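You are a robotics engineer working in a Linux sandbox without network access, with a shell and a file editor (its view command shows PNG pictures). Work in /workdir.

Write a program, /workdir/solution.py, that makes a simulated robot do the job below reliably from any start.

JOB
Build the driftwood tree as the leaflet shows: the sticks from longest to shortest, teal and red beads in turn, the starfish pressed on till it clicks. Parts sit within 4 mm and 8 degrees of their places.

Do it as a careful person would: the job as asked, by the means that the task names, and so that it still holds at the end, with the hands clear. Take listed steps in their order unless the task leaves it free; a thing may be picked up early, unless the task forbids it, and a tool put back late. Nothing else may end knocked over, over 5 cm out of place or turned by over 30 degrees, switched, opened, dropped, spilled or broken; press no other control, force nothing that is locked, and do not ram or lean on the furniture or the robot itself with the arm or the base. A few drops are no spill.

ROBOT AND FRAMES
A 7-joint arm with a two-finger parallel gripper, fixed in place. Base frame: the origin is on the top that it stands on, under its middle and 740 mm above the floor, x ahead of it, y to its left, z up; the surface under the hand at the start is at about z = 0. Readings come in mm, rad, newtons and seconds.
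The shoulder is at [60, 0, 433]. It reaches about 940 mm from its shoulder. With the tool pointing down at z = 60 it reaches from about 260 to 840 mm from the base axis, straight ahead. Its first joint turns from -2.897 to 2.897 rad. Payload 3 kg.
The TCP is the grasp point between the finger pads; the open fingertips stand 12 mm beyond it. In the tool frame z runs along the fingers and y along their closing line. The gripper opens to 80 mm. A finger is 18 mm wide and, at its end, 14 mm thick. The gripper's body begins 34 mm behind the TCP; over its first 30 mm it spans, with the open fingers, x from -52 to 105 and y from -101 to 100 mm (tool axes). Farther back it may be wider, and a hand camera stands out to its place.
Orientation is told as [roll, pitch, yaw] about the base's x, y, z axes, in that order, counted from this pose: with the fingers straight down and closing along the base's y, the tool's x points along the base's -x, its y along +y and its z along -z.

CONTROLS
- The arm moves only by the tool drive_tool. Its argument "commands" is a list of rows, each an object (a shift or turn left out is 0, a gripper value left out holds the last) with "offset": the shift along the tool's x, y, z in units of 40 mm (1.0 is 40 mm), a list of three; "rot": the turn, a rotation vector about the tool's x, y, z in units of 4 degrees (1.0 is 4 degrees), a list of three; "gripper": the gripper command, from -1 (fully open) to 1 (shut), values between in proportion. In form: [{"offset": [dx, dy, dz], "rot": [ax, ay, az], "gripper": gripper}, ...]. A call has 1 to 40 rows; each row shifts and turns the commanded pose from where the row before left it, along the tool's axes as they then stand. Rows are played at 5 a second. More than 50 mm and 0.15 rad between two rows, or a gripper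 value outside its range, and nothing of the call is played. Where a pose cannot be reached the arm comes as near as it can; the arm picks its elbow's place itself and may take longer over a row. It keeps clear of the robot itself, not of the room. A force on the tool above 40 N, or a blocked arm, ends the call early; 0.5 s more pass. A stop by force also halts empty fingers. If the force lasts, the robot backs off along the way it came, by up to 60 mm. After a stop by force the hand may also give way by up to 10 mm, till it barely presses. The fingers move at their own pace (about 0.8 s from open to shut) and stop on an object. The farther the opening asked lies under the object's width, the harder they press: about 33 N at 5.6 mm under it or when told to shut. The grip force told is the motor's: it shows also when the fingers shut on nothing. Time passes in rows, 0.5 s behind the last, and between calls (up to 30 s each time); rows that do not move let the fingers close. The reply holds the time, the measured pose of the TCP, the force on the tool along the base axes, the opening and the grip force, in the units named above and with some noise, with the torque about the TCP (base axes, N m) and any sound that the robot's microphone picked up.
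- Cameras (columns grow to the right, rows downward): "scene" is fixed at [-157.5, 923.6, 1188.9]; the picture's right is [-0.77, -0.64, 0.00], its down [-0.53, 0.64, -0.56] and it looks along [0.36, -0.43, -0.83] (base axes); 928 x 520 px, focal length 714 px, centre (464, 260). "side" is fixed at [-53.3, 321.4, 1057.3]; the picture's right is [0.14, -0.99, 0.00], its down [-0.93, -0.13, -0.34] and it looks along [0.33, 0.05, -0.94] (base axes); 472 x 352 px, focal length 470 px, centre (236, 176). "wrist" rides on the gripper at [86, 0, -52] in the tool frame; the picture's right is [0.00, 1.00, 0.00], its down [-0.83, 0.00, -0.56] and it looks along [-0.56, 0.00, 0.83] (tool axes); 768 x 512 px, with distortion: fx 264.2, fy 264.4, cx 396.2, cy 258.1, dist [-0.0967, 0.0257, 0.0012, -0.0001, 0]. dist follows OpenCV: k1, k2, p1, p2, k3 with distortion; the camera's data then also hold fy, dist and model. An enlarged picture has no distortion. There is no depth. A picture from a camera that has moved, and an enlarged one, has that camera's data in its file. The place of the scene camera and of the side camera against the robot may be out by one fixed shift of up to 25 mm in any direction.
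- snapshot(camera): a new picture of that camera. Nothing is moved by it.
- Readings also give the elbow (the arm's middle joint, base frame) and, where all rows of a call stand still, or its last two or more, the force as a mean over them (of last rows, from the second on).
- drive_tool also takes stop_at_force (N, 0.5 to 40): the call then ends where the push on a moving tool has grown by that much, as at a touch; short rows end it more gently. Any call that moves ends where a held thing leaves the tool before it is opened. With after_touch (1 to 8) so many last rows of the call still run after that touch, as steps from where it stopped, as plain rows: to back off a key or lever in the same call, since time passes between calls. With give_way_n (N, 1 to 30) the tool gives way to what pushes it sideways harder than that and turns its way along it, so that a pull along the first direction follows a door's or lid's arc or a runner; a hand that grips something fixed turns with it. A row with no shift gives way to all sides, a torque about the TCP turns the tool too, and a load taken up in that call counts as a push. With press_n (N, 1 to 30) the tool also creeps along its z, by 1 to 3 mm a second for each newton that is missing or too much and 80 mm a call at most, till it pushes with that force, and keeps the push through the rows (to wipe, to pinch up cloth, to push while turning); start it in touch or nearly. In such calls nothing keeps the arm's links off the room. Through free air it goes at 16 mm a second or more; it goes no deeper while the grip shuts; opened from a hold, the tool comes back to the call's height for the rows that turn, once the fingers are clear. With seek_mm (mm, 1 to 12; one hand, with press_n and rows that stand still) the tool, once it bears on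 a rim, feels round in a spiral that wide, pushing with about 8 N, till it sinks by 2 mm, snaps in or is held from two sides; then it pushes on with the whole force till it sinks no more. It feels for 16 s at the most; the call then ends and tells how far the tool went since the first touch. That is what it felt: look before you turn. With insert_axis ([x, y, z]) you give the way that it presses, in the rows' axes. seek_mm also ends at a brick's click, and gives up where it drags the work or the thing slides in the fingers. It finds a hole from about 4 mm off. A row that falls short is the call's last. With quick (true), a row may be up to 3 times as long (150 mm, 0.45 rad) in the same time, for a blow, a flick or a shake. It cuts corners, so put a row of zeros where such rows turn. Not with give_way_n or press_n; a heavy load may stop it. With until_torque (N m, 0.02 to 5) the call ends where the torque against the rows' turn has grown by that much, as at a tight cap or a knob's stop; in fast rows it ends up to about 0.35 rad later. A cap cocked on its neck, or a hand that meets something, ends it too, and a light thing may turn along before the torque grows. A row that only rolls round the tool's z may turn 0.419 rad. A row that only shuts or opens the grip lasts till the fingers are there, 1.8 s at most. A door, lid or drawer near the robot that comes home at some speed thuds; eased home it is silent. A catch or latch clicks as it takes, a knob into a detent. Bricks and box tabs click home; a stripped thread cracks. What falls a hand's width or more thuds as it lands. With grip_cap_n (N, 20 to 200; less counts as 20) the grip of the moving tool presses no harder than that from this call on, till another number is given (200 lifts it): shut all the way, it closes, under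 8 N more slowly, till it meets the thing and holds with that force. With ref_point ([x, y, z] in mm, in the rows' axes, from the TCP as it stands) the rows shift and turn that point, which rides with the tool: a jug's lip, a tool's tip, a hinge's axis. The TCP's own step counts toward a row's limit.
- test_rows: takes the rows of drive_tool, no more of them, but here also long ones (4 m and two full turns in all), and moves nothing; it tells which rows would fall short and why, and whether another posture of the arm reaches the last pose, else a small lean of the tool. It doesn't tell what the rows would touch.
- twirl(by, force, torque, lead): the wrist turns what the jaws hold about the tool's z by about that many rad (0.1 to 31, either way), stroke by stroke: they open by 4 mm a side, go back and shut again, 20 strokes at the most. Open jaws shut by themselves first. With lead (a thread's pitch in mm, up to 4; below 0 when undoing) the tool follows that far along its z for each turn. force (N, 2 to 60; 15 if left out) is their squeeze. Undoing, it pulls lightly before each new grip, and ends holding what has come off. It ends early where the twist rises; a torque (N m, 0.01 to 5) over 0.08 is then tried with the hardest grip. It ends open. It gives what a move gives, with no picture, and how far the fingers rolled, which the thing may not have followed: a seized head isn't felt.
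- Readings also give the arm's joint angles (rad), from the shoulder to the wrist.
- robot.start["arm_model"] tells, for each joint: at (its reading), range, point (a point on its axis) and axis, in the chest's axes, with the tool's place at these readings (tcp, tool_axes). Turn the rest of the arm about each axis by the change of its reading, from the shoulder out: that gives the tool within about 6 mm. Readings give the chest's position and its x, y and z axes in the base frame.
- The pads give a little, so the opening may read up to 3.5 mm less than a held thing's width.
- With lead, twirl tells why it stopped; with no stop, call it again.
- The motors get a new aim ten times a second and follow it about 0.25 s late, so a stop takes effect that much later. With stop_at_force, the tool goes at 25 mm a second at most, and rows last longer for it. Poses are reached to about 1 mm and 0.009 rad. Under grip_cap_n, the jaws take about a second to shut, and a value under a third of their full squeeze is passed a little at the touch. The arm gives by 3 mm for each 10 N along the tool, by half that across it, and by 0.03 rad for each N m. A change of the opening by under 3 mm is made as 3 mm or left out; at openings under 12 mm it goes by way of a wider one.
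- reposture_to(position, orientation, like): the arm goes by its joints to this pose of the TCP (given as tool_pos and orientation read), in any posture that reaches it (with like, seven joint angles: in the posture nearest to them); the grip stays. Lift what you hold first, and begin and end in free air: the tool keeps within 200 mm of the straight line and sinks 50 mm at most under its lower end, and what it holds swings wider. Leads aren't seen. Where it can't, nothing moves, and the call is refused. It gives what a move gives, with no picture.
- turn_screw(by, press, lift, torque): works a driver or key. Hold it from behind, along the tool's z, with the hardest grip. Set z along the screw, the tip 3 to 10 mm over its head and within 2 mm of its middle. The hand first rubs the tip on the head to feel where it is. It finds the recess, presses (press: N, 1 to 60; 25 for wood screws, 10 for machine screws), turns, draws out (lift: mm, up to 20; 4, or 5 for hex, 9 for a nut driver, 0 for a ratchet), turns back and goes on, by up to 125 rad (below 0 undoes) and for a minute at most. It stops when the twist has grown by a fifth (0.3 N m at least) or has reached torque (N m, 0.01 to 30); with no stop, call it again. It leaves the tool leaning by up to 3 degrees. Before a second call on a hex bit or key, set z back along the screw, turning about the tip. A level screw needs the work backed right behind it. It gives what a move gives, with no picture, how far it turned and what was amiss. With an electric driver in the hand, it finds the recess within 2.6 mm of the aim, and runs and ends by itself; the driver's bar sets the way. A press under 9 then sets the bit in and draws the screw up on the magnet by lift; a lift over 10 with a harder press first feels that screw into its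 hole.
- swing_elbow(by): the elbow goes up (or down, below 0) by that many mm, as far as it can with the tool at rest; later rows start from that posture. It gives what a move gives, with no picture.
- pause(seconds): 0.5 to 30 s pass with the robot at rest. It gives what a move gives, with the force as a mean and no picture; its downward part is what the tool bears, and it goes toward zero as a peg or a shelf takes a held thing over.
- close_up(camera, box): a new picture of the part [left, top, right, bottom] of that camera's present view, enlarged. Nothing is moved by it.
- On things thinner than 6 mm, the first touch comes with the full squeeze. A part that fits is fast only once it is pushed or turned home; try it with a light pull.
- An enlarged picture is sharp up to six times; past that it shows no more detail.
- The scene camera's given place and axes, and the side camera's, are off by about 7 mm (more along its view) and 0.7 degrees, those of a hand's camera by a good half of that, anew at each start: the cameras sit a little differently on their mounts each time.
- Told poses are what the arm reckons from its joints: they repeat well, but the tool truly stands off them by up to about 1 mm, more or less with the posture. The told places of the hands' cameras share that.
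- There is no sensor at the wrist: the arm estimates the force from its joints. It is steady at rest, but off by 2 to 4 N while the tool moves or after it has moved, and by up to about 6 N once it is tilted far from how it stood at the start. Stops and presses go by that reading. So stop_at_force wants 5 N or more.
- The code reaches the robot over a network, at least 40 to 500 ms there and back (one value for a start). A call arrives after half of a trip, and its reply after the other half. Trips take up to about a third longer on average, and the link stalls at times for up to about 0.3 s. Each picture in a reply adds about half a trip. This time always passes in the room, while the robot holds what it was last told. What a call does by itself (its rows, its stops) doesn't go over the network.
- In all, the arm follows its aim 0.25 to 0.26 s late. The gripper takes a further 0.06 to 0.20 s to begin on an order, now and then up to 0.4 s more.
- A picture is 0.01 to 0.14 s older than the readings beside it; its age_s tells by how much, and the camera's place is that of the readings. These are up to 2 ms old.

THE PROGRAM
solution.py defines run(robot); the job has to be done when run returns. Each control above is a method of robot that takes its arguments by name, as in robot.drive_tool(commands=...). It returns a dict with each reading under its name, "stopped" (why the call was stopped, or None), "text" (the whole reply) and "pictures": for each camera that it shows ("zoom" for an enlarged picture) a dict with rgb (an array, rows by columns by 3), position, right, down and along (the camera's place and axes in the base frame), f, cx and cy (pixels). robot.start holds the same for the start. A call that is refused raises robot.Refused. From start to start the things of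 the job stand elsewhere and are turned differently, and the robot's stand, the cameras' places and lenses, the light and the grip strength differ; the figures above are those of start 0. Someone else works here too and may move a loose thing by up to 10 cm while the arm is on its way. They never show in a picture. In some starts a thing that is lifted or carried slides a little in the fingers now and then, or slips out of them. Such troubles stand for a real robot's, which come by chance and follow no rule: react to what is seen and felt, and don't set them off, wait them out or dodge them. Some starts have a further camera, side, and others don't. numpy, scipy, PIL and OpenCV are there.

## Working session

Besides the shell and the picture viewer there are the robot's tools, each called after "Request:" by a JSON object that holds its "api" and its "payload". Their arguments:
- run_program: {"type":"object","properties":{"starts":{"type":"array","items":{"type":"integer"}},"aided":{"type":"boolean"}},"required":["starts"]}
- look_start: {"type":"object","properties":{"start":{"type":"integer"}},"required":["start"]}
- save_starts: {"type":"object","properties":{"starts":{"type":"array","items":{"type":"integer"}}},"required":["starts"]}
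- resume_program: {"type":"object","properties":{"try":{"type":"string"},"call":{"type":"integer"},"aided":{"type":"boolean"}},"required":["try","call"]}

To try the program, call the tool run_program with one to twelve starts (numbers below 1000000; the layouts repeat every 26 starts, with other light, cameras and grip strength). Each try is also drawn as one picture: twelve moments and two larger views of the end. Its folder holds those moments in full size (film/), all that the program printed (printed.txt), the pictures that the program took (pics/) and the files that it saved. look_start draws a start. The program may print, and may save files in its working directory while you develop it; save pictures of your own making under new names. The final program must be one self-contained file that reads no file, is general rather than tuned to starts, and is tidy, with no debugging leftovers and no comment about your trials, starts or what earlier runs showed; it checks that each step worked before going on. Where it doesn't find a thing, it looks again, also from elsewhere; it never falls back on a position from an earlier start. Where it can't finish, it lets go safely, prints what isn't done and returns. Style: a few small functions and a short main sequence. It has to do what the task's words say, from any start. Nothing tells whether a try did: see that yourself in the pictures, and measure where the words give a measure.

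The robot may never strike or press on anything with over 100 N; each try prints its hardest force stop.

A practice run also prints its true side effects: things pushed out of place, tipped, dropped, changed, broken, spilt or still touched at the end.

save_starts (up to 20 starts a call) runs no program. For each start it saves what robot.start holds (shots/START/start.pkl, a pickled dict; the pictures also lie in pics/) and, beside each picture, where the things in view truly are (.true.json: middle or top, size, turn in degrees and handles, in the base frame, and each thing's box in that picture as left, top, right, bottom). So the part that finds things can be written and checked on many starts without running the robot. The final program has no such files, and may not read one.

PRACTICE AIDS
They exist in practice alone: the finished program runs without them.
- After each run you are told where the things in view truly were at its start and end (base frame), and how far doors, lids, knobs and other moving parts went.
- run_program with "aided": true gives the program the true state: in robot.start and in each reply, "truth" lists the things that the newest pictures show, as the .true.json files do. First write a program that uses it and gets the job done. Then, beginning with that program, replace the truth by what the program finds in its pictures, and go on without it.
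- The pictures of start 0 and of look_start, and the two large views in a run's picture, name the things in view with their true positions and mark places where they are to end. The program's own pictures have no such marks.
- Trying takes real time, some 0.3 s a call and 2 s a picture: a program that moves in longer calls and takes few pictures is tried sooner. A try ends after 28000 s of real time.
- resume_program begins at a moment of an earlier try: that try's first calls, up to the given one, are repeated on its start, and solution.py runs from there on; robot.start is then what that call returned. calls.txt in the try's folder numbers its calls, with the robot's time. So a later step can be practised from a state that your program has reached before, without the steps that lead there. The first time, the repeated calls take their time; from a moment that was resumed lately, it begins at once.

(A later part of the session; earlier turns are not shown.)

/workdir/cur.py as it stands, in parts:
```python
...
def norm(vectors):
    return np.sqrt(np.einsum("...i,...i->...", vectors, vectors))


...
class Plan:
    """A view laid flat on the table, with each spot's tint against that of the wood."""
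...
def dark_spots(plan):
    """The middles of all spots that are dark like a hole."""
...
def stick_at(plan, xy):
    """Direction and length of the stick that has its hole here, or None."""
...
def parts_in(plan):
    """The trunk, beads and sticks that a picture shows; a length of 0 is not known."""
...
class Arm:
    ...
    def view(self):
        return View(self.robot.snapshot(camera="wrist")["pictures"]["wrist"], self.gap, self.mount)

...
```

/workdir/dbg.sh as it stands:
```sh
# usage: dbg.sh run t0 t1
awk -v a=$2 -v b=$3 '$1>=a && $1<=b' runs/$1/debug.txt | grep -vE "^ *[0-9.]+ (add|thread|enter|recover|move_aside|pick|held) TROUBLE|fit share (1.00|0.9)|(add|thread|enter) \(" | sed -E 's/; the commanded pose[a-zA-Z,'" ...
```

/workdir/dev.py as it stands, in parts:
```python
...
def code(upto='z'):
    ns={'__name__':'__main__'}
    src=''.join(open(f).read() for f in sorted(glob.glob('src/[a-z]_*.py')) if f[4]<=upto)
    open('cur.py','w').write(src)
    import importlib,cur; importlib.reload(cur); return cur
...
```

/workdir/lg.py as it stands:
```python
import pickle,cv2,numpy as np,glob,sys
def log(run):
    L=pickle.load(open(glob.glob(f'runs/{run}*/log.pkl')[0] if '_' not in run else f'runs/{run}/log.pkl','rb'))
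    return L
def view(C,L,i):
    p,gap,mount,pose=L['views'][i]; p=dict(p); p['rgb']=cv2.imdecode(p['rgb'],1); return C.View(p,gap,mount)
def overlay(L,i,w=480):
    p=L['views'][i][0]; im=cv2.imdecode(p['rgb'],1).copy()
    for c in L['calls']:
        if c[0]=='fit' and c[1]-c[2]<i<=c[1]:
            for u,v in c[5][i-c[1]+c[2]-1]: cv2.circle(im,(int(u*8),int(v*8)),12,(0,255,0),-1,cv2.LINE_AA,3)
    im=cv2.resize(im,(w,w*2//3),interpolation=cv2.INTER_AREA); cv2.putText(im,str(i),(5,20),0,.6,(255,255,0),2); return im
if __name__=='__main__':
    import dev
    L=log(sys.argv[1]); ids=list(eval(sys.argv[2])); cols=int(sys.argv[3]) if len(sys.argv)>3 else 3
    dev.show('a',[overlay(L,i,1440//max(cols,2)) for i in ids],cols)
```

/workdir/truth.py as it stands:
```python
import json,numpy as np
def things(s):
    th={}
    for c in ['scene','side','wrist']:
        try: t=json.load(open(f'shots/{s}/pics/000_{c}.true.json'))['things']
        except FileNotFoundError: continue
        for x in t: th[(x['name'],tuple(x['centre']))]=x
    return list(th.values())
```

Request:
{"api": "run_program", "payload": {"starts": [176,164,173,179,162,181]}}

```text
start 176: the program ran to its end; ended at 2707 s after 1083 calls; force stops 0; side effects: none; picture: runs/044_start176/film.png
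truly, at the start (base frame, mm): stone tree stand middle [428.0, -23.0, 137.0], turned 35.0 degrees; trunk piece middle [303.0, 29.0, 14.0], turned 170.0 degrees; driftwood stick middle [679.0, 132.0, 8.0], turned 40.0 degrees; teal bead middle [364.0, 117.0, 7.0], turned 143.0 degrees; driftwood stick middle [345.0, -253.0, 8.0], turned -42.0 degrees; red bead middle [215.0, -284.0, 7.0], turned -46.0 degrees; driftwood stick middle [565.0, 264.0, 8.0], turned -174.0 degrees; teal bead middle [260.0, 147.0, 7.0], turned -117.0 degrees; driftwood stick middle [503.0, 66.0, 8.0], turned -46.0 degrees; red bead middle [80.0, -286.0, 7.0], turned 64.0 degrees; driftwood stick middle [115.0, -169.0, 8.0], turned -48.0 degrees; teal bead middle [313.0, -298.0, 7.0], turned -159.0 degrees; driftwood stick middle [493.0, -128.0, 8.0], turned -138.0 degrees; red bead middle [345.0, 167.0, 7.0], turned -87.0 degrees; driftwood stick middle [413.0, -190.0, 8.0], turned 162.0 degrees; teal bead middle [279.0, 84.0, 7.0], turned -150.0 degrees
truly, at the end (base frame, mm): stone tree stand middle [428.0, -23.0, 137.0], turned 35.0 degrees; trunk piece middle [428.0, -23.0, 49.0], turned 39.0 degrees; driftwood stick middle [427.0, -23.0, 70.0], turned -11.0 degrees; teal bead middle [428.0, -23.0, 84.0], turned 56.0 degrees; driftwood stick middle [429.0, -23.0, 98.0], turned 12.0 degrees; red bead middle [51.0, -104.0, 7.0], turned 95.0 degrees; driftwood stick middle [429.0, -22.0, 126.0], turned 148.0 degrees; teal bead middle [428.0, -24.0, 140.0], turned -160.0 degrees; driftwood stick middle [427.0, -23.0, 154.0], turned -178.0 degrees; red bead middle [428.0, -24.0, 168.0], turned -159.0 degrees; driftwood stick middle [428.0, -24.0, 182.0], turned -34.0 degrees; teal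 bead middle [428.0, -24.0, 196.0], turned -80.0 degrees; driftwood stick middle [536.0, -53.0, 8.0], turned -148.0 degrees; red bead middle [429.0, -22.0, 112.0], turned -127.0 degrees; driftwood stick middle [600.0, 180.0, 8.0], turned -164.0 degrees; teal bead middle [473.0, 242.0, 7.0], turned 9.0 degrees
Trying again: the stick is not where it was seen.
Trying again: the arm was stopped: stopped in row 7: the held thing left the tool; the commanded pose is now the measured one.
Trying again: the arm was stopped: stopped in row 12: the held thing left the tool; the commanded pose is now the measured one.
Trying again: the stick is not where it was seen.
Trying again: the stick is not where it was seen.
Trying again: the hand cannot get at the stick.
Trying again: the hand cannot get at the stick.
Trying again: the hand cannot get at the stick.
^^^^^^^^^^^
  File "solution.py", line 812, in move
    self.note(self.robot.drive_tool(commands=rows[first:first + 40], **options))
    ~~~~~~~~~^^^^^^^^^^^^^^^^^^^^^^^^^^^^^^^^^^^^^^^^^^^^^^^^^^^^^^^^^^^^^^^^^^^
  File "solution.py", line 1581, in note
    if reply["clock"] > 2700: raise RuntimeError("too long")
                              ^^^^^^^^^^^^^^^^^^^^^^^^^^^^^^
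RuntimeError: too long

start 164: the program ran to its end; ended at 1145 s after 664 calls; force stops 0; side effects: none; picture: runs/044_start164/film.png
truly, at the start (base frame, mm): stone tree stand middle [460.0, 27.0, 137.0], turned -137.0 degrees; trunk piece middle [314.0, -64.0, 14.0], turned 119.0 degrees; driftwood stick middle [568.0, 163.0, 8.0], turned -51.0 degrees; teal bead middle [425.0, 142.0, 7.0], turned -176.0 degrees; driftwood stick middle [332.0, -316.0, 8.0], turned -141.0 degrees; red bead middle [241.0, 8.0, 7.0], turned -8.0 degrees; driftwood stick middle [706.0, 269.0, 8.0], turned 122.0 degrees; teal bead middle [388.0, 210.0, 7.0], turned 156.0 degrees; driftwood stick middle [553.0, 89.0, 8.0], turned -42.0 degrees; red bead middle [299.0, 61.0, 7.0], turned -18.0 degrees; driftwood stick middle [268.0, -264.0, 8.0], turned 29.0 degrees; teal bead middle [236.0, -190.0, 7.0], turned 22.0 degrees; driftwood stick middle [598.0, 244.0, 8.0], turned 133.0 degrees; red bead middle [367.0, 106.0, 7.0], turned 173.0 degrees; driftwood stick middle [53.0, -232.0, 8.0], turned -72.0 degrees; teal bead middle [423.0, -338.0, 7.0], turned 64.0 degrees
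truly, at the end (base frame, mm): stone tree stand middle [460.0, 27.0, 137.0], turned -137.0 degrees; trunk piece middle [460.0, 27.0, 49.0], turned 121.0 degrees; driftwood stick middle [459.0, 26.0, 70.0], turned -24.0 degrees; teal bead middle [460.0, 26.0, 84.0], turned 129.0 degrees; driftwood stick middle [461.0, 26.0, 98.0], turned 0.0 degrees; red bead middle [461.0, 27.0, 223.0], turned 14.0 degrees; driftwood stick middle [460.0, 28.0, 126.0], turned -43.0 degrees; teal bead middle [459.0, 27.0, 140.0], turned 131.0 degrees; driftwood stick middle [459.0, 26.0, 154.0], turned -9.0 degrees; red bead middle [460.0, 27.0, 168.0], turned -161.0 degrees; driftwood stick middle [459.0, 26.0, 182.0], turned -46.0 degrees; teal bead middle [459.0, 26.0, 195.0], turned 73.0 degrees; driftwood stick middle [460.0, 27.0, 209.0], turned 174.0 degrees; red bead middle [460.0, 27.0, 112.0], turned 88.0 degrees; driftwood stick middle [460.0, 27.0, 237.0], turned -30.0 degrees; teal bead middle [461.0, 27.0, 251.0], turned 162.0 degrees
The tree is built.

start 173: the program ran to its end; ended at 1446 s after 796 calls; force stops 0; side effects: none; picture: runs/044_start173/film.png
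truly, at the start (base frame, mm): stone tree stand middle [326.0, 390.0, 137.0], turned -85.0 degrees; trunk piece middle [283.0, 126.0, 14.0], turned 65.0 degrees; driftwood stick middle [251.0, 549.0, 8.0], turned 0.0 degrees; teal bead middle [346.0, 189.0, 7.0], turned 62.0 degrees; driftwood stick middle [205.0, 389.0, 8.0], turned -92.0 degrees; red bead middle [286.0, 68.0, 7.0], turned -156.0 degrees; driftwood stick middle [202.0, 736.0, 8.0], turned -3.0 degrees; teal bead middle [167.0, -14.0, 7.0], turned -144.0 degrees; driftwood stick middle [179.0, 615.0, 8.0], turned -13.0 degrees; red bead middle [338.0, 79.0, 7.0], turned -167.0 degrees; driftwood stick middle [471.0, 96.0, 8.0], turned 176.0 degrees; teal bead middle [339.0, 286.0, 7.0], turned 78.0 degrees; driftwood stick middle [422.0, 677.0, 8.0], turned -161.0 degrees; red bead middle [450.0, 266.0, 7.0], turned 74.0 degrees; driftwood stick middle [435.0, 184.0, 8.0], turned -61.0 degrees; teal bead middle [235.0, 180.0, 7.0], turned 154.0 degrees
truly, at the end (base frame, mm): stone tree stand middle [326.0, 390.0, 137.0], turned -85.0 degrees; trunk piece middle [326.0, 390.0, 49.0], turned 37.0 degrees; driftwood stick middle [325.0, 391.0, 70.0], turned -131.0 degrees; teal bead middle [327.0, 390.0, 140.0], turned 158.0 degrees; driftwood stick middle [327.0, 390.0, 98.0], turned -108.0 degrees; red bead middle [326.0, 390.0, 223.0], turned -108.0 degrees; driftwood stick middle [325.0, 391.0, 126.0], turned -151.0 degrees; teal bead middle [326.0, 390.0, 251.0], turned -94.0 degrees; driftwood stick middle [327.0, 390.0, 154.0], turned -118.0 degrees; red bead middle [326.0, 390.0, 168.0], turned -89.0 degrees; driftwood stick middle [327.0, 390.0, 182.0], turned 27.0 degrees; teal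 bead middle [327.0, 390.0, 84.0], turned -174.0 degrees; driftwood stick middle [327.0, 391.0, 209.0], turned 66.0 degrees; red bead middle [326.0, 390.0, 112.0], turned -7.0 degrees; driftwood stick middle [327.0, 390.0, 237.0], turned -139.0 degrees; teal bead middle [326.0, 390.0, 195.0], turned -128.0 degrees
Trying again: the red is not where it was seen.
Trying again: the arm was stopped: stopped in row 3: the held thing left the tool; the commanded pose is now the measured one.
Trying again: the arm was stopped: stopped in row 4: the held thing left the tool; the commanded pose is now the measured one.
Trying again: there is no room to put the star down.
The tree is built.

start 179: the program ran to its end; ended at 1227 s after 698 calls; force stops 0; side effects: none; picture: runs/044_start179/film.png
truly, at the start (base frame, mm): stone tree stand middle [263.0, 372.0, 137.0], turned 8.0 degrees; trunk piece middle [553.0, 146.0, 14.0], turned -168.0 degrees; driftwood stick middle [229.0, 587.0, 8.0], turned 6.0 degrees; teal bead middle [414.0, 300.0, 7.0], turned 76.0 degrees; driftwood stick middle [256.0, 133.0, 8.0], turned 7.0 degrees; red bead middle [406.0, 156.0, 7.0], turned 74.0 degrees; driftwood stick middle [359.0, 670.0, 8.0], turned 4.0 degrees; teal bead middle [140.0, 372.0, 7.0], turned 134.0 degrees; driftwood stick middle [317.0, 507.0, 8.0], turned -9.0 degrees; red bead middle [416.0, 77.0, 7.0], turned -48.0 degrees; driftwood stick middle [312.0, -80.0, 8.0], turned 10.0 degrees; teal bead middle [488.0, 142.0, 7.0], turned -86.0 degrees; driftwood stick middle [92.0, 746.0, 8.0], turned 34.0 degrees; red bead middle [118.0, 257.0, 7.0], turned 49.0 degrees; driftwood stick middle [293.0, 240.0, 8.0], turned 136.0 degrees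; teal bead middle [379.0, 421.0, 7.0], turned 132.0 degrees
truly, at the end (base frame, mm): stone tree stand middle [263.0, 372.0, 137.0], turned 8.0 degrees; trunk piece middle [262.0, 371.0, 49.0], turned 12.0 degrees; driftwood stick middle [263.0, 372.0, 70.0], turned 121.0 degrees; teal bead middle [263.0, 372.0, 251.0], turned -33.0 degrees; driftwood stick middle [262.0, 371.0, 98.0], turned 145.0 degrees; red bead middle [263.0, 373.0, 168.0], turned 126.0 degrees; driftwood stick middle [263.0, 373.0, 126.0], turned -79.0 degrees; teal bead middle [264.0, 372.0, 84.0], turned 36.0 degrees; driftwood stick middle [264.0, 372.0, 154.0], turned 134.0 degrees; red bead middle [264.0, 372.0, 223.0], turned 12.0 degrees; driftwood stick middle [264.0, 372.0, 182.0], turned 98.0 degrees; teal bead middle [263.0, 372.0, 195.0], turned 49.0 degrees; driftwood stick middle [263.0, 373.0, 209.0], turned -43.0 degrees; red bead middle [262.0, 372.0, 112.0], turned 41.0 degrees; driftwood stick middle [263.0, 372.0, 237.0], turned -65.0 degrees; teal bead middle [263.0, 372.0, 140.0], turned 174.0 degrees
The tree is built.

start 162: the program ran to its end; ended at 1276 s after 743 calls; force stops 0; side effects: none; picture: runs/044_start162/film.png
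truly, at the start (base frame, mm): stone tree stand middle [354.0, -327.0, 137.0], turned 116.0 degrees; trunk piece middle [461.0, -516.0, 14.0], turned -146.0 degrees; driftwood stick middle [281.0, -199.0, 8.0], turned 2.0 degrees; teal bead middle [189.0, -360.0, 7.0], turned -142.0 degrees; driftwood stick middle [552.0, -646.0, 8.0], turned -69.0 degrees; red bead middle [209.0, -263.0, 7.0], turned -144.0 degrees; driftwood stick middle [435.0, -45.0, 8.0], turned -97.0 degrees; teal bead middle [255.0, -480.0, 7.0], turned -130.0 degrees; driftwood stick middle [200.0, -94.0, 8.0], turned 140.0 degrees; red bead middle [154.0, -722.0, 7.0], turned 171.0 degrees; driftwood stick middle [244.0, -620.0, 8.0], turned -60.0 degrees; teal bead middle [143.0, -289.0, 7.0], turned -108.0 degrees; driftwood stick middle [317.0, 39.0, 8.0], turned 10.0 degrees; red bead middle [403.0, -549.0, 7.0], turned 70.0 degrees; driftwood stick middle [353.0, -652.0, 8.0], turned -17.0 degrees; teal bead middle [363.0, -120.0, 7.0], turned 54.0 degrees
truly, at the end (base frame, mm): stone tree stand middle [354.0, -327.0, 137.0], turned 116.0 degrees; trunk piece middle [355.0, -326.0, 49.0], turned -78.0 degrees; driftwood stick middle [355.0, -326.0, 70.0], turned 35.0 degrees; teal bead middle [354.0, -328.0, 84.0], turned -94.0 degrees; driftwood stick middle [354.0, -326.0, 98.0], turned 60.0 degrees; red bead middle [353.0, -326.0, 223.0], turned -78.0 degrees; driftwood stick middle [354.0, -326.0, 126.0], turned -164.0 degrees; teal bead middle [355.0, -327.0, 140.0], turned -113.0 degrees; driftwood stick middle [355.0, -327.0, 154.0], turned 50.0 degrees; red bead middle [354.0, -327.0, 168.0], turned -64.0 degrees; driftwood stick middle [354.0, -328.0, 182.0], turned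 14.0 degrees; teal bead middle [354.0, -328.0, 251.0], turned -87.0 degrees; driftwood stick middle [355.0, -326.0, 209.0], turned 54.0 degrees; red bead middle [353.0, -327.0, 112.0], turned 138.0 degrees; driftwood stick middle [354.0, -327.0, 237.0], turned 32.0 degrees; teal bead middle [355.0, -327.0, 195.0], turned -32.0 degrees
Trying again: the red is not where it was seen.
Trying again: the arm was stopped: stopped in row 5: the held thing left the tool; the commanded pose is now the measured one.
Trying again: the arm was stopped: stopped in row 11: the held thing left the tool; the commanded pose is now the measured one.
The tree is built.

start 181: the program ran to its end; ended at 1125 s after 714 calls; force stops 0; side effects: none; picture: runs/044_start181/film.png
truly, at the start (base frame, mm): stone tree stand middle [331.0, 336.0, 137.0], turned -87.0 degrees; trunk piece middle [455.0, 293.0, 14.0], turned 27.0 degrees; driftwood stick middle [332.0, 550.0, 8.0], turned 8.0 degrees; teal bead middle [182.0, 417.0, 7.0], turned -178.0 degrees; driftwood stick middle [305.0, 123.0, 8.0], turned 8.0 degrees; red bead middle [208.0, -81.0, 7.0], turned -122.0 degrees; driftwood stick middle [352.0, 634.0, 8.0], turned -175.0 degrees; teal bead middle [210.0, 303.0, 7.0], turned -109.0 degrees; driftwood stick middle [322.0, 458.0, 8.0], turned 3.0 degrees; red bead middle [459.0, 241.0, 7.0], turned -57.0 degrees; driftwood stick middle [294.0, 20.0, 8.0], turned -15.0 degrees; teal bead middle [150.0, 332.0, 7.0], turned 122.0 degrees; driftwood stick middle [247.0, 728.0, 8.0], turned 109.0 degrees; red bead middle [215.0, 235.0, 7.0], turned -27.0 degrees; driftwood stick middle [546.0, 39.0, 8.0], turned 83.0 degrees; teal bead middle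 [277.0, -148.0, 7.0], turned 47.0 degrees
truly, at the end (base frame, mm): stone tree stand middle [331.0, 336.0, 137.0], turned -87.0 degrees; trunk piece middle [331.0, 336.0, 49.0], turned -70.0 degrees; driftwood stick middle [331.0, 337.0, 70.0], turned 133.0 degrees; teal bead middle [332.0, 336.0, 140.0], turned 107.0 degrees; driftwood stick middle [330.0, 337.0, 98.0], turned -24.0 degrees; red bead middle [331.0, 335.0, 168.0], turned -50.0 degrees; driftwood stick middle [331.0, 335.0, 126.0], turned 113.0 degrees; teal bead middle [331.0, 337.0, 84.0], turned -92.0 degrees; driftwood stick middle [330.0, 336.0, 154.0], turned -34.0 degrees; red bead middle [331.0, 336.0, 223.0], turned -171.0 degrees; driftwood stick middle [331.0, 337.0, 182.0], turned 109.0 degrees; teal bead middle [331.0, 336.0, 195.0], turned 29.0 degrees; driftwood stick middle [331.0, 336.0, 209.0], turned 149.0 degrees; red bead middle [332.0, 337.0, 112.0], turned -44.0 degrees; driftwood stick middle [331.0, 336.0, 237.0], turned -54.0 degrees; teal bead middle [331.0, 335.0, 251.0], turned 90.0 degrees
The tree is built.
```

```bash
cd /workdir; cat /tmp/t21.txt; sh dbg.sh 044_start176 160 2800 175 | grep -E "first_reach.*-> \(|look_at \(<stick108|slide|reply|TROUBLE|stock" | grep -v "thud \[4" | head -100
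```

```text
293
same 038_start41 104 stick None None
same 039_start105 54 stick None None
same 039_start120 92 stick None None
same 039_start125 134 teal None None
same 039_start129 24 stick None None
  189.7 look_at (<stick108 [ 493.5 -128.4] -141>) -> True [v 21]
  197.5 first_reachable () -> (<stick78 [ 413.2 -189.8] 345>, <grasp at [ 0.   0.  15.7] rv [ 0. 15.  0.] w 28.0>, (<pose [ 413.2 -189.8   15.7] [14. 15.]>)) [v 22]
  217.4 first_reachable () -> (<stick78 [600. 180.] 18>, <grasp at [ 0.1 -0.2 16.2] rv [-0.1 14.8 -0.2] w 26.2>, (<pose [600.1 179.9  16.2] [ 0. 15.]>)) [v 23]
  224.3    reply stopped in row 6: touch[600.5, 180.4, 16.1] [1.1, -0.4, 1.2] 26.2 []
  238.3 look_at (<stick108 [ 493.3 -128.6] -141>) -> True [v 24]
  244.8 first_reachable () -> (<stick108 [ 423.5 -185.4] -141>, <grasp at [-79.    0.   15.9] rv [ 11.8  11.8 -89.4] w 0.0>, (<pose [554.6 -78.7  15.9] [-42.  15.]>)) [v 24]
  253.9    reply stopped in row 9: touch[554.6, -79.0, 14.2] [-0.5, 0.1, -0.1] 0.0 []
  265.8 slide_out (<stick108 [ 422.9 -184.9] -141>) -> None [v 24]
  276.7 look_at (<stick108 [ 422.9 -184.9] -141>) -> False [v 25]
  289.9 first_reachable () -> (<stick108 [ 422.9 -184.9] -141>, <grasp at [ 0.   0.  15.7] rv [ 0. 15.  0.] w 28.0>, (<pose [ 419.5 -171.3   15.7] [220.  15.]>)) [v 25]
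  304.6    reply None None [418.8, -199.0, 365.1] [-0.1, 1.4, 0.4] 78.0 ['out of reach, approached as far as the arm can: row 10 (row 10: joint 2, 7 at its end (1 is at the sh
  312.0 look_at (<stick108 [535.7 -52. ] 31 toppled>) -> True [v 27]
  342.9 first_reachable () -> (<stick138 [ 115.  -168.4] 315>, <grasp at [33.   0.  16.6] rv [ 0. 45.  0.] w 28.0>, (<pose [ 138.4 -191.7   16.6] [23. 45.]>)) [v 29]
  363.2 first_reachable () -> (<stick138 [ 248. -402.] -65>, <grasp at [33.2  0.1 16.4] rv [ 0.2 45.1  0. ] w 24.3>, (<pose [ 262.2 -432.    16.4] [ 0. 45.]>)) [v 30]
  370.2    reply stopped in row 6: touch[262.2, -432.4, 16.2] [-0.8, -0.9, -1.9] 24.3 []
  396.5 first_reachable () -> (<star [ 137.9 -225.5] 270 lying>, <grasp at [-21.4  -0.   29.5] rv [-29.6 -52.7   9.6] w 0.0>, (<pose [  21.  -190.5   29.3] [-18.  45.]>)) [v 3
  404.9    reply stopped in row 7: touch[21.0, -190.7, 28.4] [1.3, 0.3, 0.1] 0.0 []
  420.3 slide_out (<star [ 138.1 -225.2] 270 lying>) -> None [v 31]
  444.2 first_reachable () -> (<stick258 [679.1 131.4] 42>, <grasp at [-60.    0.   13.8] rv [0. 0. 0.] w 28.0>, (<pose [634.3  91.5  13.8] [33.  0.]>)) [v 32]
  505.6 first_reachable () -> (<teal [363.9 117.6] 75>, <grasp at [ 0.   0.  16.7] rv [ 0. 42.  0.] w 22.0>, (<pose [363.9 117.6  16.7] [54. 42.]>)) [v 41]
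  570.7 first_reachable () -> (<stick228 [ 344.9 -253.1] 316>, <grasp at [33.   0.  15.7] rv [ 0. 15.  0.] w 28.0>, (<pose [ 368.7 -275.9   15.7] [-2. 15.]>)) [v 48]
  626.4 first_reachable () -> (<red [345.1 166.7] 30>, <grasp at [ 0.   0.  16.7] rv [ 0. 42.  0.] w 22.0>, (<pose [345.1 166.7  16.7] [-0. 42.]>)) [v 57]
  692.6 first_reachable () -> (<stick198 [565.1 264.1] 7>, <grasp at [63.   0.  16.8] rv [ 0. 35.  0.] w 28.0>, (<pose [627.7 271.8  16.8] [-19.  35.]>)) [v 64]
  771.8 first_reachable () -> (<teal [279.   84.4] 60>, <grasp at [ 0.   0.  16.7] rv [ 0. 42.  0.] w 22.0>, (<pose [279.   84.4  16.7] [39. 42.]>)) [v 74]
  784.3    reply stopped in row 7: the held thing left the tool[345.0, 110.5, 85.7] [0.5, -0.8, -1.8] 0.0 []
  804.3 first_reachable () -> (<teal [259.6 147.2] 30>, <grasp at [ 0.   0.  16.7] rv [ 0. 42.  0.] w 22.0>, (<pose [259.6 147.2  16.7] [-6. 42.]>)) [v 78]
  866.4 first_reachable () -> (<teal [338.6 117.6] -31 toppled>, <grasp at [0.  6.6 6.6] rv [100.8 100.8 -41.8] w 22.0>, (<pose [338.6 117.6  16.6] [36. 45.]>)) [v 86]
  897.1 first_reachable () -> (<teal [322. 192.] 216>, <grasp at [-0.   0.  16.2] rv [  0. -20.   0.] w 20.0>, (<pose [322.  192.   16.2] [180. -20.]>)) [v 87]
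  904.4    reply stopped in row 8: touch[322.5, 192.5, 14.4] [2.8, 0.6, -0.4] 20.0 []
  922.0 first_reachable () -> (<teal [318.4 190. ] 35>, <grasp at [ 0.   0.  16.6] rv [ 0. 45.  0.] w 22.0>, (<pose [318.4 190.   16.6] [-1. 45.]>)) [v 88]
  939.7 first_reachable () -> (<teal [472. 242.] 30>, <grasp at [-0.3  0.1 16.4] rv [-0.1 44.9  0. ] w 20.0>, (<pose [471.7 241.9  16.4] [-0. 45.]>)) [v 89]
  946.8    reply stopped in row 7: touch[472.0, 242.0, 16.5] [0.5, -0.3, 0.0] 20.0 []
  963.8 first_reachable () -> (<stick168 [503.4  66.2] 132>, <grasp at [50.   0.  16.7] rv [ 0. 42.  0.] w 28.0>, (<pose [470.1 103.4  16.7] [118.  42.]>)) [v 90]
 1027.2 first_reachable () -> (<red [ 214.7 -284.1] 330>, <grasp at [ 0.   0.  16.7] rv [ 0. 42.  0.] w 22.0>, (<pose [ 214.7 -284.1   16.7] [31. 42.]>)) [v 99]
 1047.2    reply stopped in row 12: the held thing left the tool[385.3, -138.9, 365.6] [-1.6, 0.0, -3.0] 0.0 []
 1146.9 stock False <stand [427.9 -22.6] 0> <red [  79.5 -286.7] 0> <stick138 [ 248.9 -402.9] -64> <teal [472.5 242.7] 0> <stick78 [600.  180.6] 21> <teal [ 312.9 -298. ] 0> <
 1251.1 stock False <stand [427.9 -22.6] 0> <red [  79.5 -286.6] 0> <stick138 [ 248.9 -402.9] -64> <teal [472.5 242.6] 0> <stick78 [600.  180.6] 21> <teal [ 312.6 -298. ] 0> <
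 1353.7 stock False <stand [427.9 -22.6] 0> <red [  79.5 -286.6] 0> <stick138 [ 248.9 -402.9] -64> <teal [472.5 242.6] 0> <stick78 [600.  180.6] 20> <teal [ 312.7 -298. ] 0> <
 1402.7 first_reachable () -> (<red [  79.9 -286.4] 210>, <grasp at [ 0.   0.  16.7] rv [ 0. 42.  0.] w 22.0>, (<pose [  79.9 -286.4   16.7] [-64.  42.]>)) [v 140]
 1468.2 first_reachable () -> (<stick138 [ 248.9 -403.1] 295>, <grasp at [33.   0.  16.7] rv [ 0. 42.  0.] w 28.0>, (<pose [ 263.1 -432.9   16.7] [ 0. 42.]>)) [v 147]
 1526.0 first_reachable () -> (<teal [ 313.2 -298.3] 285>, <grasp at [ 0.   0.  16.7] rv [ 0. 42.  0.] w 22.0>, (<pose [ 313.2 -298.3   16.7] [-25.  42.]>)) [v 156]
 1578.2 look_at (<stick108 [535.2 -53.4] 30 toppled>) -> True [v 163]
 1589.3 first_reachable () -> (<stick108 [630.7  42. ] 30 toppled>, <grasp at [43.  28.9  7.5] rv [   0.   110.4 -114.3] w 0.0>, (<pose [572.4 -31.9  41.9] [199. -15.]>)) [v 1
 1597.8 slide_out TROUBLE the stick is not where it was seen
 1597.8 set_upright TROUBLE the stick is not where it was seen
 1608.9 look_at (<stick108 [535.2 -53.4] 30 toppled>) -> True [v 164]
 1610.8 look_at (<stick108 [535.2 -53.4] 30 toppled>) -> True [v 165]
 1622.2 first_reachable () -> (<stick108 [630.7  42. ] 30 toppled>, <grasp at [43.  28.9  7.5] rv [   0.   110.4 -114.3] w 0.0>, (<pose [572.4 -31.9  41.9] [199. -15.]>)) [v 1
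 1630.1 slide_out TROUBLE the stick is not where it was seen
 1630.1 set_upright TROUBLE the stick is not where it was seen
 1641.4 look_at (<stick108 [535.2 -53.4] 30 toppled>) -> True [v 166]
 1735.2 stock False <stand [427.9 -23.5] 0> <stick78 [599.8 180.8] 21> <teal [472.4 242.7] 0> <star [ 136. -223.] 270 lying> <stick108 [535.7 -53.6] 30 toppled>
 1838.2 stock False <stand [427.9 -23.5] 0> <stick78 [599.9 180.6] 21> <teal [472.4 242.6] 0> <star [ 136. -224.] 270 lying> <stick108 [535.7 -53.6] 30 toppled>
 1940.9 stock False <stand [427.9 -23.5] 0> <stick108 [7.593e+02 4.000e-01] -9> <stick78 [599.9 180.6] 20> <teal [472.5 242.6] 0> <star [ 136. -223.] 270 lying>
 1980.7 look_at (<stick108 [7.593e+02 4.000e-01] -9>) -> False [v 205]
 1982.7 look_at (<stick108 [7.593e+02 4.000e-01] -9>) -> False [v 206]
 1982.7 slide_out TROUBLE the hand cannot get at the stick
 1986.8 look_at (<stick108 [7.593e+02 4.000e-01] -9>) -> False [v 207]
 2080.4 stock False <stand [427.9 -23.5] 0> <stick78 [599.9 180.6] 21> <teal [472.6 242.5] 0> <star [ 136. -224.] 270 lying> <stick108 [535.5 -53.3] 31 toppled>
 2175.2 stock False <stand [427.9 -23.5] 0> <stick78 [599.8 180.6] 21> <teal [472.5 242.5] 0> <star [ 136. -224.] 270 lying> <stick108 [535.5 -53.3] 31 toppled>
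 2283.7 stock False <stand [427.9 -23.5] 0> <stick78 [599.9 180.6] 20> <teal [472.6 242.5] 0> <star [ 136. -223.] 270 lying> <stick108 [535.5 -53.3] 31 toppled>
 2321.6 look_at (<stick108 [535.5 -53.3] 31 toppled>) -> False [v 246]
 2324.0 look_at (<stick108 [535.5 -53.3] 31 toppled>) -> False [v 247]
 2324.0 slide_out TROUBLE the hand cannot get at the stick
 2334.0 look_at (<stick108 [535.5 -53.3] 31 toppled>) -> False [v 248]
 2428.5 stock False <stand [427.9 -23.5] 0> <stick78 [600.  180.8] 21> <teal [472.5 242.6] 0> <star [ 136. -224.] 270 lying> <stick108 [535.1 -53. ] 31 toppled>
 2532.8 stock False <stand [427.9 -23.5] 0> <stick78 [599.9 180.7] 21> <teal [472.5 242.5] 0> <star [ 136. -224.] 270 lying> <stick108 [535.1 -53. ] 31 toppled>
 2635.3 stock False <stand [427.9 -23.5] 0> <stick78 [600.  180.7] 20> <teal [472.6 242.6] 0> <star [ 136. -223.] 270 lying> <stick108 [535.1 -53. ] 31 toppled>
 2674.2 look_at (<stick108 [535.1 -53. ] 31 toppled>) -> False [v 287]
 2676.2 look_at (<stick108 [535.1 -53. ] 31 toppled>) -> False [v 288]
 2676.2 slide_out TROUBLE the hand cannot get at the stick
 2685.7 look_at (<stick108 [535.1 -53. ] 31 toppled>) -> False [v 289]
```

```bash
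cd /workdir && sh dbg.sh 044_start176 236 345 175 | grep -v "fit share"; python3 lg.py 044_start176 '[24,25,27,163]' 2; awk '($2>240 && $2<280)' runs/044_start176/calls.txt
```

```text
  238.3 look_at (<stick108 [ 493.3 -128.6] -141>) -> True [v 24]
  238.3 first_reachable () -> None [v 24]
  238.3 pick False [v 24]
  244.8 first_reachable () -> (<stick108 [ 423.5 -185.4] -141>, <grasp at [-79.    0.   15.9] rv [ 11.8  11.8 -89.4] w 0.0>, (<pose [554.6 -78.7  15.9] [-42.  15.]>)) [v 24]
  253.9    reply stopped in row 9: touch[554.6, -79.0, 14.2] [-0.5, 0.1, -0.1] 0.0 []
  253.9 touch_down () -> True [v 24]
  265.8 slide_out (<stick108 [ 422.9 -184.9] -141>) -> None [v 24]
  265.8 move_aside (<stick108 [ 422.9 -184.9] -141>) -> None [v 24]
  276.7 look_at (<stick108 [ 422.9 -184.9] -141>) -> False [v 25]
  289.9 first_reachable () -> (<stick108 [ 422.9 -184.9] -141>, <grasp at [ 0.   0.  15.7] rv [ 0. 15.  0.] w 28.0>, (<pose [ 419.5 -171.3   15.7] [220.  15.]>)) [v 25]
  295.3 measured None [v 26]
  304.6    reply None None [418.8, -199.0, 365.1] [-0.1, 1.4, 0.4] 78.0 ['out of reach, approached as far as the arm can: row 10 (row 10: joint 2, 7 at its end (1 is at the sh
  312.0 look_at (<stick108 [535.7 -52. ] 31 toppled>) -> True [v 27]
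  312.0 recover (<stick108 [535.7 -52. ] 31 toppled>) -> None [v 27]
  326.7 star_in () -> <star [  22. -157.] 270 lying> [v 28]
  326.7 look_at (<star [  22. -157.] 270 lying>) -> True [v 28]
  326.7 first_reachable () -> None [v 28]
  326.7 pick False [v 28]
  334.2 look_at (<stick138 [ 115.  -168.4] 135>) -> True [v 29]
  342.9 first_reachable () -> (<stick138 [ 115.  -168.4] 315>, <grasp at [33.   0.  16.6] rv [ 0. 45.  0.] w 28.0>, (<pose [ 138.4 -191.7   16.6] [23. 45.]>)) [v 29]
102 244.8 s drive_tool
103 245.0 s test_rows
104 246.6 s drive_tool
105 249.8 s drive_tool
106 251.3 s drive_tool
107 253.9 s drive_tool
108 261.3 s drive_tool
109 262.3 s drive_tool
110 265.8 s drive_tool
111 275.4 s drive_tool
112 276.7 s reposture_to
113 277.0 s snapshot
```

View /workdir/view/a.png

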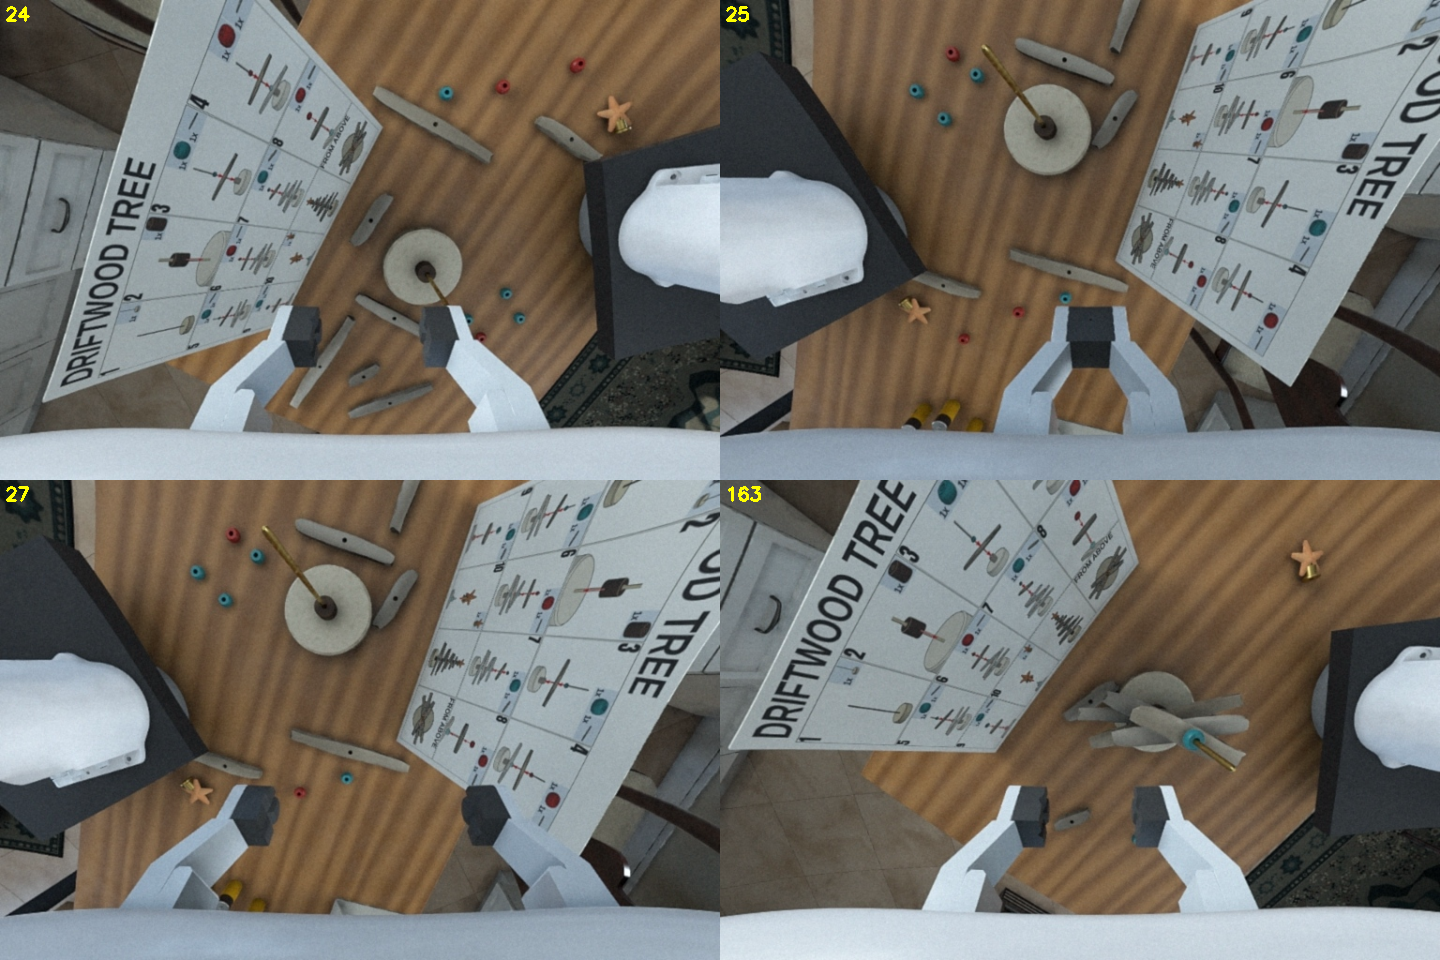

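```bash
cd /workdir && cat > t31.py <<'E'
import dev,lg,numpy as np,sys,time,cv2
C=dev.code(); from cur import *
L=lg.log('044_start176')
for i in (25,27,28,29,32,163,164):
    p=Plan(lg.view(C,L,i))
    print(i,[(q.kind,np.round(q.xy).tolist(),round(q.length)) for q in parts_in(p) if norm(q.xy-(536,-53))<30],[ (np.round(x),stick_at(p,x)) for x in dark_spots(p) if norm(x-(536,-53))<30])
E
python3 - < t31.py; sh dbg.sh 044_start173 0 2800 175 | grep -E "star|slide|TROUBLE|reply" | grep -v "thud \[3\|star_in\|press" | cut -c1-170 | head -60
```

```text
25 [('stick', [536.0, -53.0], 0)] [(array([536., -52.]), (np.float64(-152.39885853868896), 0))]
27 [('stick', [536.0, -52.0], 0)] [(array([536., -52.]), (np.float64(-152.05510326540545), 0))]
28 [] []
29 [] []
32 [('stick', [536.0, -53.0], 0)] [(array([535., -54.]), (np.float64(-153.00373877729757), 0))]
163 [('stick', [536.0, -53.0], 0)] [(array([536., -52.]), (np.float64(-156.65875108394783), 0))]
164 [('stick', [536.0, -53.0], 0)] [(array([536., -53.]), (np.float64(-156.55892009441033), 0))]
  225.1    reply stopped in row 7: touch[379.7, -37.7, 16.2] [1.5, 0.7, 0.1] 21.1 []
 1060.9 look_at (<star [ 224.6 -135.7] 20 lying>) -> True [v 136]
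 1066.2 look_at (<star [ 226.  -134.5] 20 lying>) -> True [v 137]
 1073.2 first_reachable () -> (<star [283.1 -12.1] 20 lying>, <grasp at [ -2.8 -40.3  -8.3] rv [ 28.8 -67.3 -13.7] w 0.0>, (<pose [ 232.5 -175.    16.9] [95. 30.]>)) [v 1
 1081.9    reply stopped in row 9: touch[232.6, -175.4, 15.0] [-1.8, 0.9, 2.3] 0.0 []
 1097.2 slide_out (<star [282.5  -9.6] 20 lying>) -> None [v 137]
 1097.2 move_aside (<star [282.5  -9.6] 20 lying>) -> None [v 137]
 1099.3 look_at (<star [254.5 -52.6] 90 lying>) -> True [v 138]
 1103.9 look_at (<star [253.5 -53.6] 90 lying>) -> True [v 139]
 1112.3 first_reachable () -> (<star [253.5 -53.6] 90 lying>, <grasp at [-9.3  4.4 38.5] rv [-127.5  -31.6   78.1] w 40.0>, (<pose [249.2 -14.1  16. ] [-50.  18.]>)) [v 1
 1116.2 measured <star [256.2 -54.3] 95 lying> [v 140]
 1126.8    reply stopped in row 3: the held thing left the tool[263.5, -16.3, 45.5] [-0.7, 0.9, -1.3] 0.0 []
 1137.8 look_at (<star [255.7 -55.3] 80 lying>) -> True [v 141]
 1137.8 recover (<star [255.7 -55.3] 80 lying>) -> None [v 141]
 1141.8 look_at (<star [256.4 -55.2] 80 lying>) -> True [v 142]
 1145.9 look_at (<star [256. -55.] 80 lying>) -> True [v 143]
 1154.4 first_reachable () -> (<star [256. -55.] 80 lying>, <grasp at [-9.3  4.4 38.5] rv [-127.5  -31.6   78.1] w 40.0>, (<pose [258.5 -15.4  16. ] [-60.  18.]>)) [v 143
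 1158.0 measured <star [258.4 -56.5] 84 lying> [v 144]
 1166.2    reply stopped in row 4: the held thing left the tool[277.5, -18.2, 43.7] [0.4, 0.5, -0.8] 0.0 []
 1175.9 look_at (<star [250.3 -55.9] 50 lying>) -> True [v 145]
 1268.9 stock True <stand [326.4 389.4] 0> <star [249.9 -55.1] 50 lying>
 1268.9 recover (<star [250.3 -55.9] 50 lying>) -> None [v 159]
 1298.4 look_at (<star [250.7 -55.3] 50 lying>) -> True [v 160]
 1302.1 look_at (<star [249.6 -55.4] 50 lying>) -> True [v 161]
 1309.0 first_reachable () -> (<star [249.6 -55.4] 50 lying>, <grasp at [-9.9 -7.  42.2] rv [-33.3 -78.1  20.4] w 40.0>, (<pose [282.7 -26.8  16. ] [21. 18.]>)) [v 161]
 1313.0 measured <star [251.7 -58.3] 54 lying> [v 162]
 1335.9 first_reachable () -> (<star [180. 580.] 108 lying>, <grasp at [-9.2 -6.3 41.8] rv [-33.2 -78.1  20.6] w 35.7>, (<pose [172.5 622.5  15.3] [-7. 18.]>)) [v 162]
 1340.2    reply stopped in row 1: touch[172.7, 622.6, 42.8] [-1.1, 0.1, 1.1] 7.8 []
 1351.0 first_reachable () -> (<star [424. 116.] 48 lying>, <grasp at [-9.2 -6.3 41.8] rv [-33.2 -78.1  20.6] w 35.7>, (<pose [457.4 143.4  15.3] [-8. 18.]>)) [v 162]
 1355.3    reply stopped in row 1: touch[457.7, 143.2, 42.8] [1.1, -0.5, 1.6] 7.8 []
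 1362.8 first_reachable () -> (<star [340. -32.] 23 lying>, <grasp at [-9.2 -6.3 41.8] rv [-33.2 -78.1  20.6] w 35.7>, (<pose [381.7 -20.7  15.3] [-9. 18.]>)) [v 162]
 1367.1    reply stopped in row 1: touch[381.9, -19.6, 43.3] [-1.5, -0.2, 0.7] 7.8 []
 1367.1 put_down TROUBLE there is no room to put the star down
 1377.5 look_at (<star [340.1 -44.7] 60 lying>) -> True [v 163]
 1377.5 recover (<star [340.1 -44.7] 60 lying>) -> None [v 163]
 1381.8 look_at (<star [340.1 -43.6] 60 lying>) -> True [v 164]
 1387.5 first_reachable () -> (<star [340.1 -43.6] 60 lying>, <grasp at [-6.7  0.  24.7] rv [  0. -86.   0.] w 40.0>, (<pose [352.8 -21.6  15.5] [64. 13.]>)) [v 164]
 1390.8 measured <star [341.1 -44.9] 64 lying> [v 165]
 1424.6    reply stopped in row 4: touch[331.6, 386.4, 286.9] [2.7, 1.2, 0.0] 36.0 []
 1429.0    reply None snap [331.6, 386.4, 285.5] [2.2, -2.8, 22.2] 36.0 []
```

```bash
cd /workdir && cat > t32.py <<'E'
import re,glob,numpy as np
rows=[]
for d in sorted(glob.glob('runs/0[234]*')):
    try: lines=open(d+'/debug.txt').read().split('\n')
    except Exception: continue
    if d[5:8]<'030': continue
    for k,l in enumerate(lines):
        m=re.search(r'first_reachable \(\) -> \(<star .*? lying>, <grasp at \[(.*?)\] rv \[(.*?)\] w 40.0>, \(<pose \[.*?\] \[(.*?)\]',l)
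        if m:
            at=np.array(m[1].split(),float); tilt=float(m[3].split()[1]); res='?'
            for x in lines[k+1:k+40]:
                if 'left the tool' in x: res='lost z=%s'%re.search(r'\[\S+ \S+ (\S+)\]',x)[1]; break
                if 'TROUBLE' in x: res=x[8:70]; break
                if 'touch_down' in x or 'held () ' in x: res='ok'; break
            rows.append((abs(at[1])>1,tilt,d[5:],at,res))
for r in sorted(rows,key=lambda r:r[:2]):
    if r[0] or r[4]!='ok': print(*r)
print(sum(not r[0] for r in rows),'notch 0 in all')
E
python3 - < t32.py
```

```text
False -14.0 039_start121 [-6.8  0.  24.8] pick TROUBLE the star is not where it was seen
False 9.0 039_start120 [-6.1  0.  24.2] lost z=118.7
False 9.0 040_start117 [-6.1  0.  24.2] lost z=78.1
False 9.0 040_start117 [-6.1  0.  24.2] lost z=364.0
True -14.0 036_start20 [-9.5 -6.7 41.8] ok
True -14.0 040_start150 [-9.5 -6.7 41.8] pick TROUBLE the star is not where it was seen
True -14.0 040_start150 [-9.5 -6.7 41.8] lost z=48.1
True -14.0 040_start150 [-9.5 -6.7 41.8] pick TROUBLE the fingers met something above the star
True -14.0 040_start150 [-9.5 -6.7 41.8] pick TROUBLE the fingers met something above the star
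True -14.0 040_start150 [-9.5 -6.7 41.8] pick TROUBLE the star is not where it was seen
True -14.0 040_start150 [-9.5 -6.7 41.8] lost z=241.9
True -5.0 039_start117 [-8.3 -6.1 41.1] ok
True -5.0 040_start117 [-8.3 -6.1 41.1] lost z=129.3
True 5.0 036_start34 [-8.3 -6.1 41.1] ok
True 9.0 036_start24 [-8.8 -6.4 41.4] ok
True 9.0 036_start34 [-8.6 -5.  39.6] pick TROUBLE the fingers did not close on the star
True 13.0 032_start31 [-9.4 -6.7 41.7] lost z=61.7
True 13.0 036_start22 [-9.4  6.7 41.7] ok
True 13.0 036_start34 [-9.4  6.7 41.7] ok
True 13.0 039_start114 [-9.4 -6.7 41.7] lost z=364.5
True 13.0 039_start126 [-9.4  6.7 41.7] ok
True 13.0 040_start138 [-9.4  6.7 41.7] lost z=365.0
True 18.0 036_start34 [-9.9  7.  42.2] lost z=49.7
True 18.0 044_start173 [-9.3  4.4 38.5] lost z=45.5
True 18.0 044_start173 [-9.3  4.4 38.5] lost z=43.7
True 18.0 044_start173 [-9.9 -7.  42.2] ok
60 notch 0 in all
```

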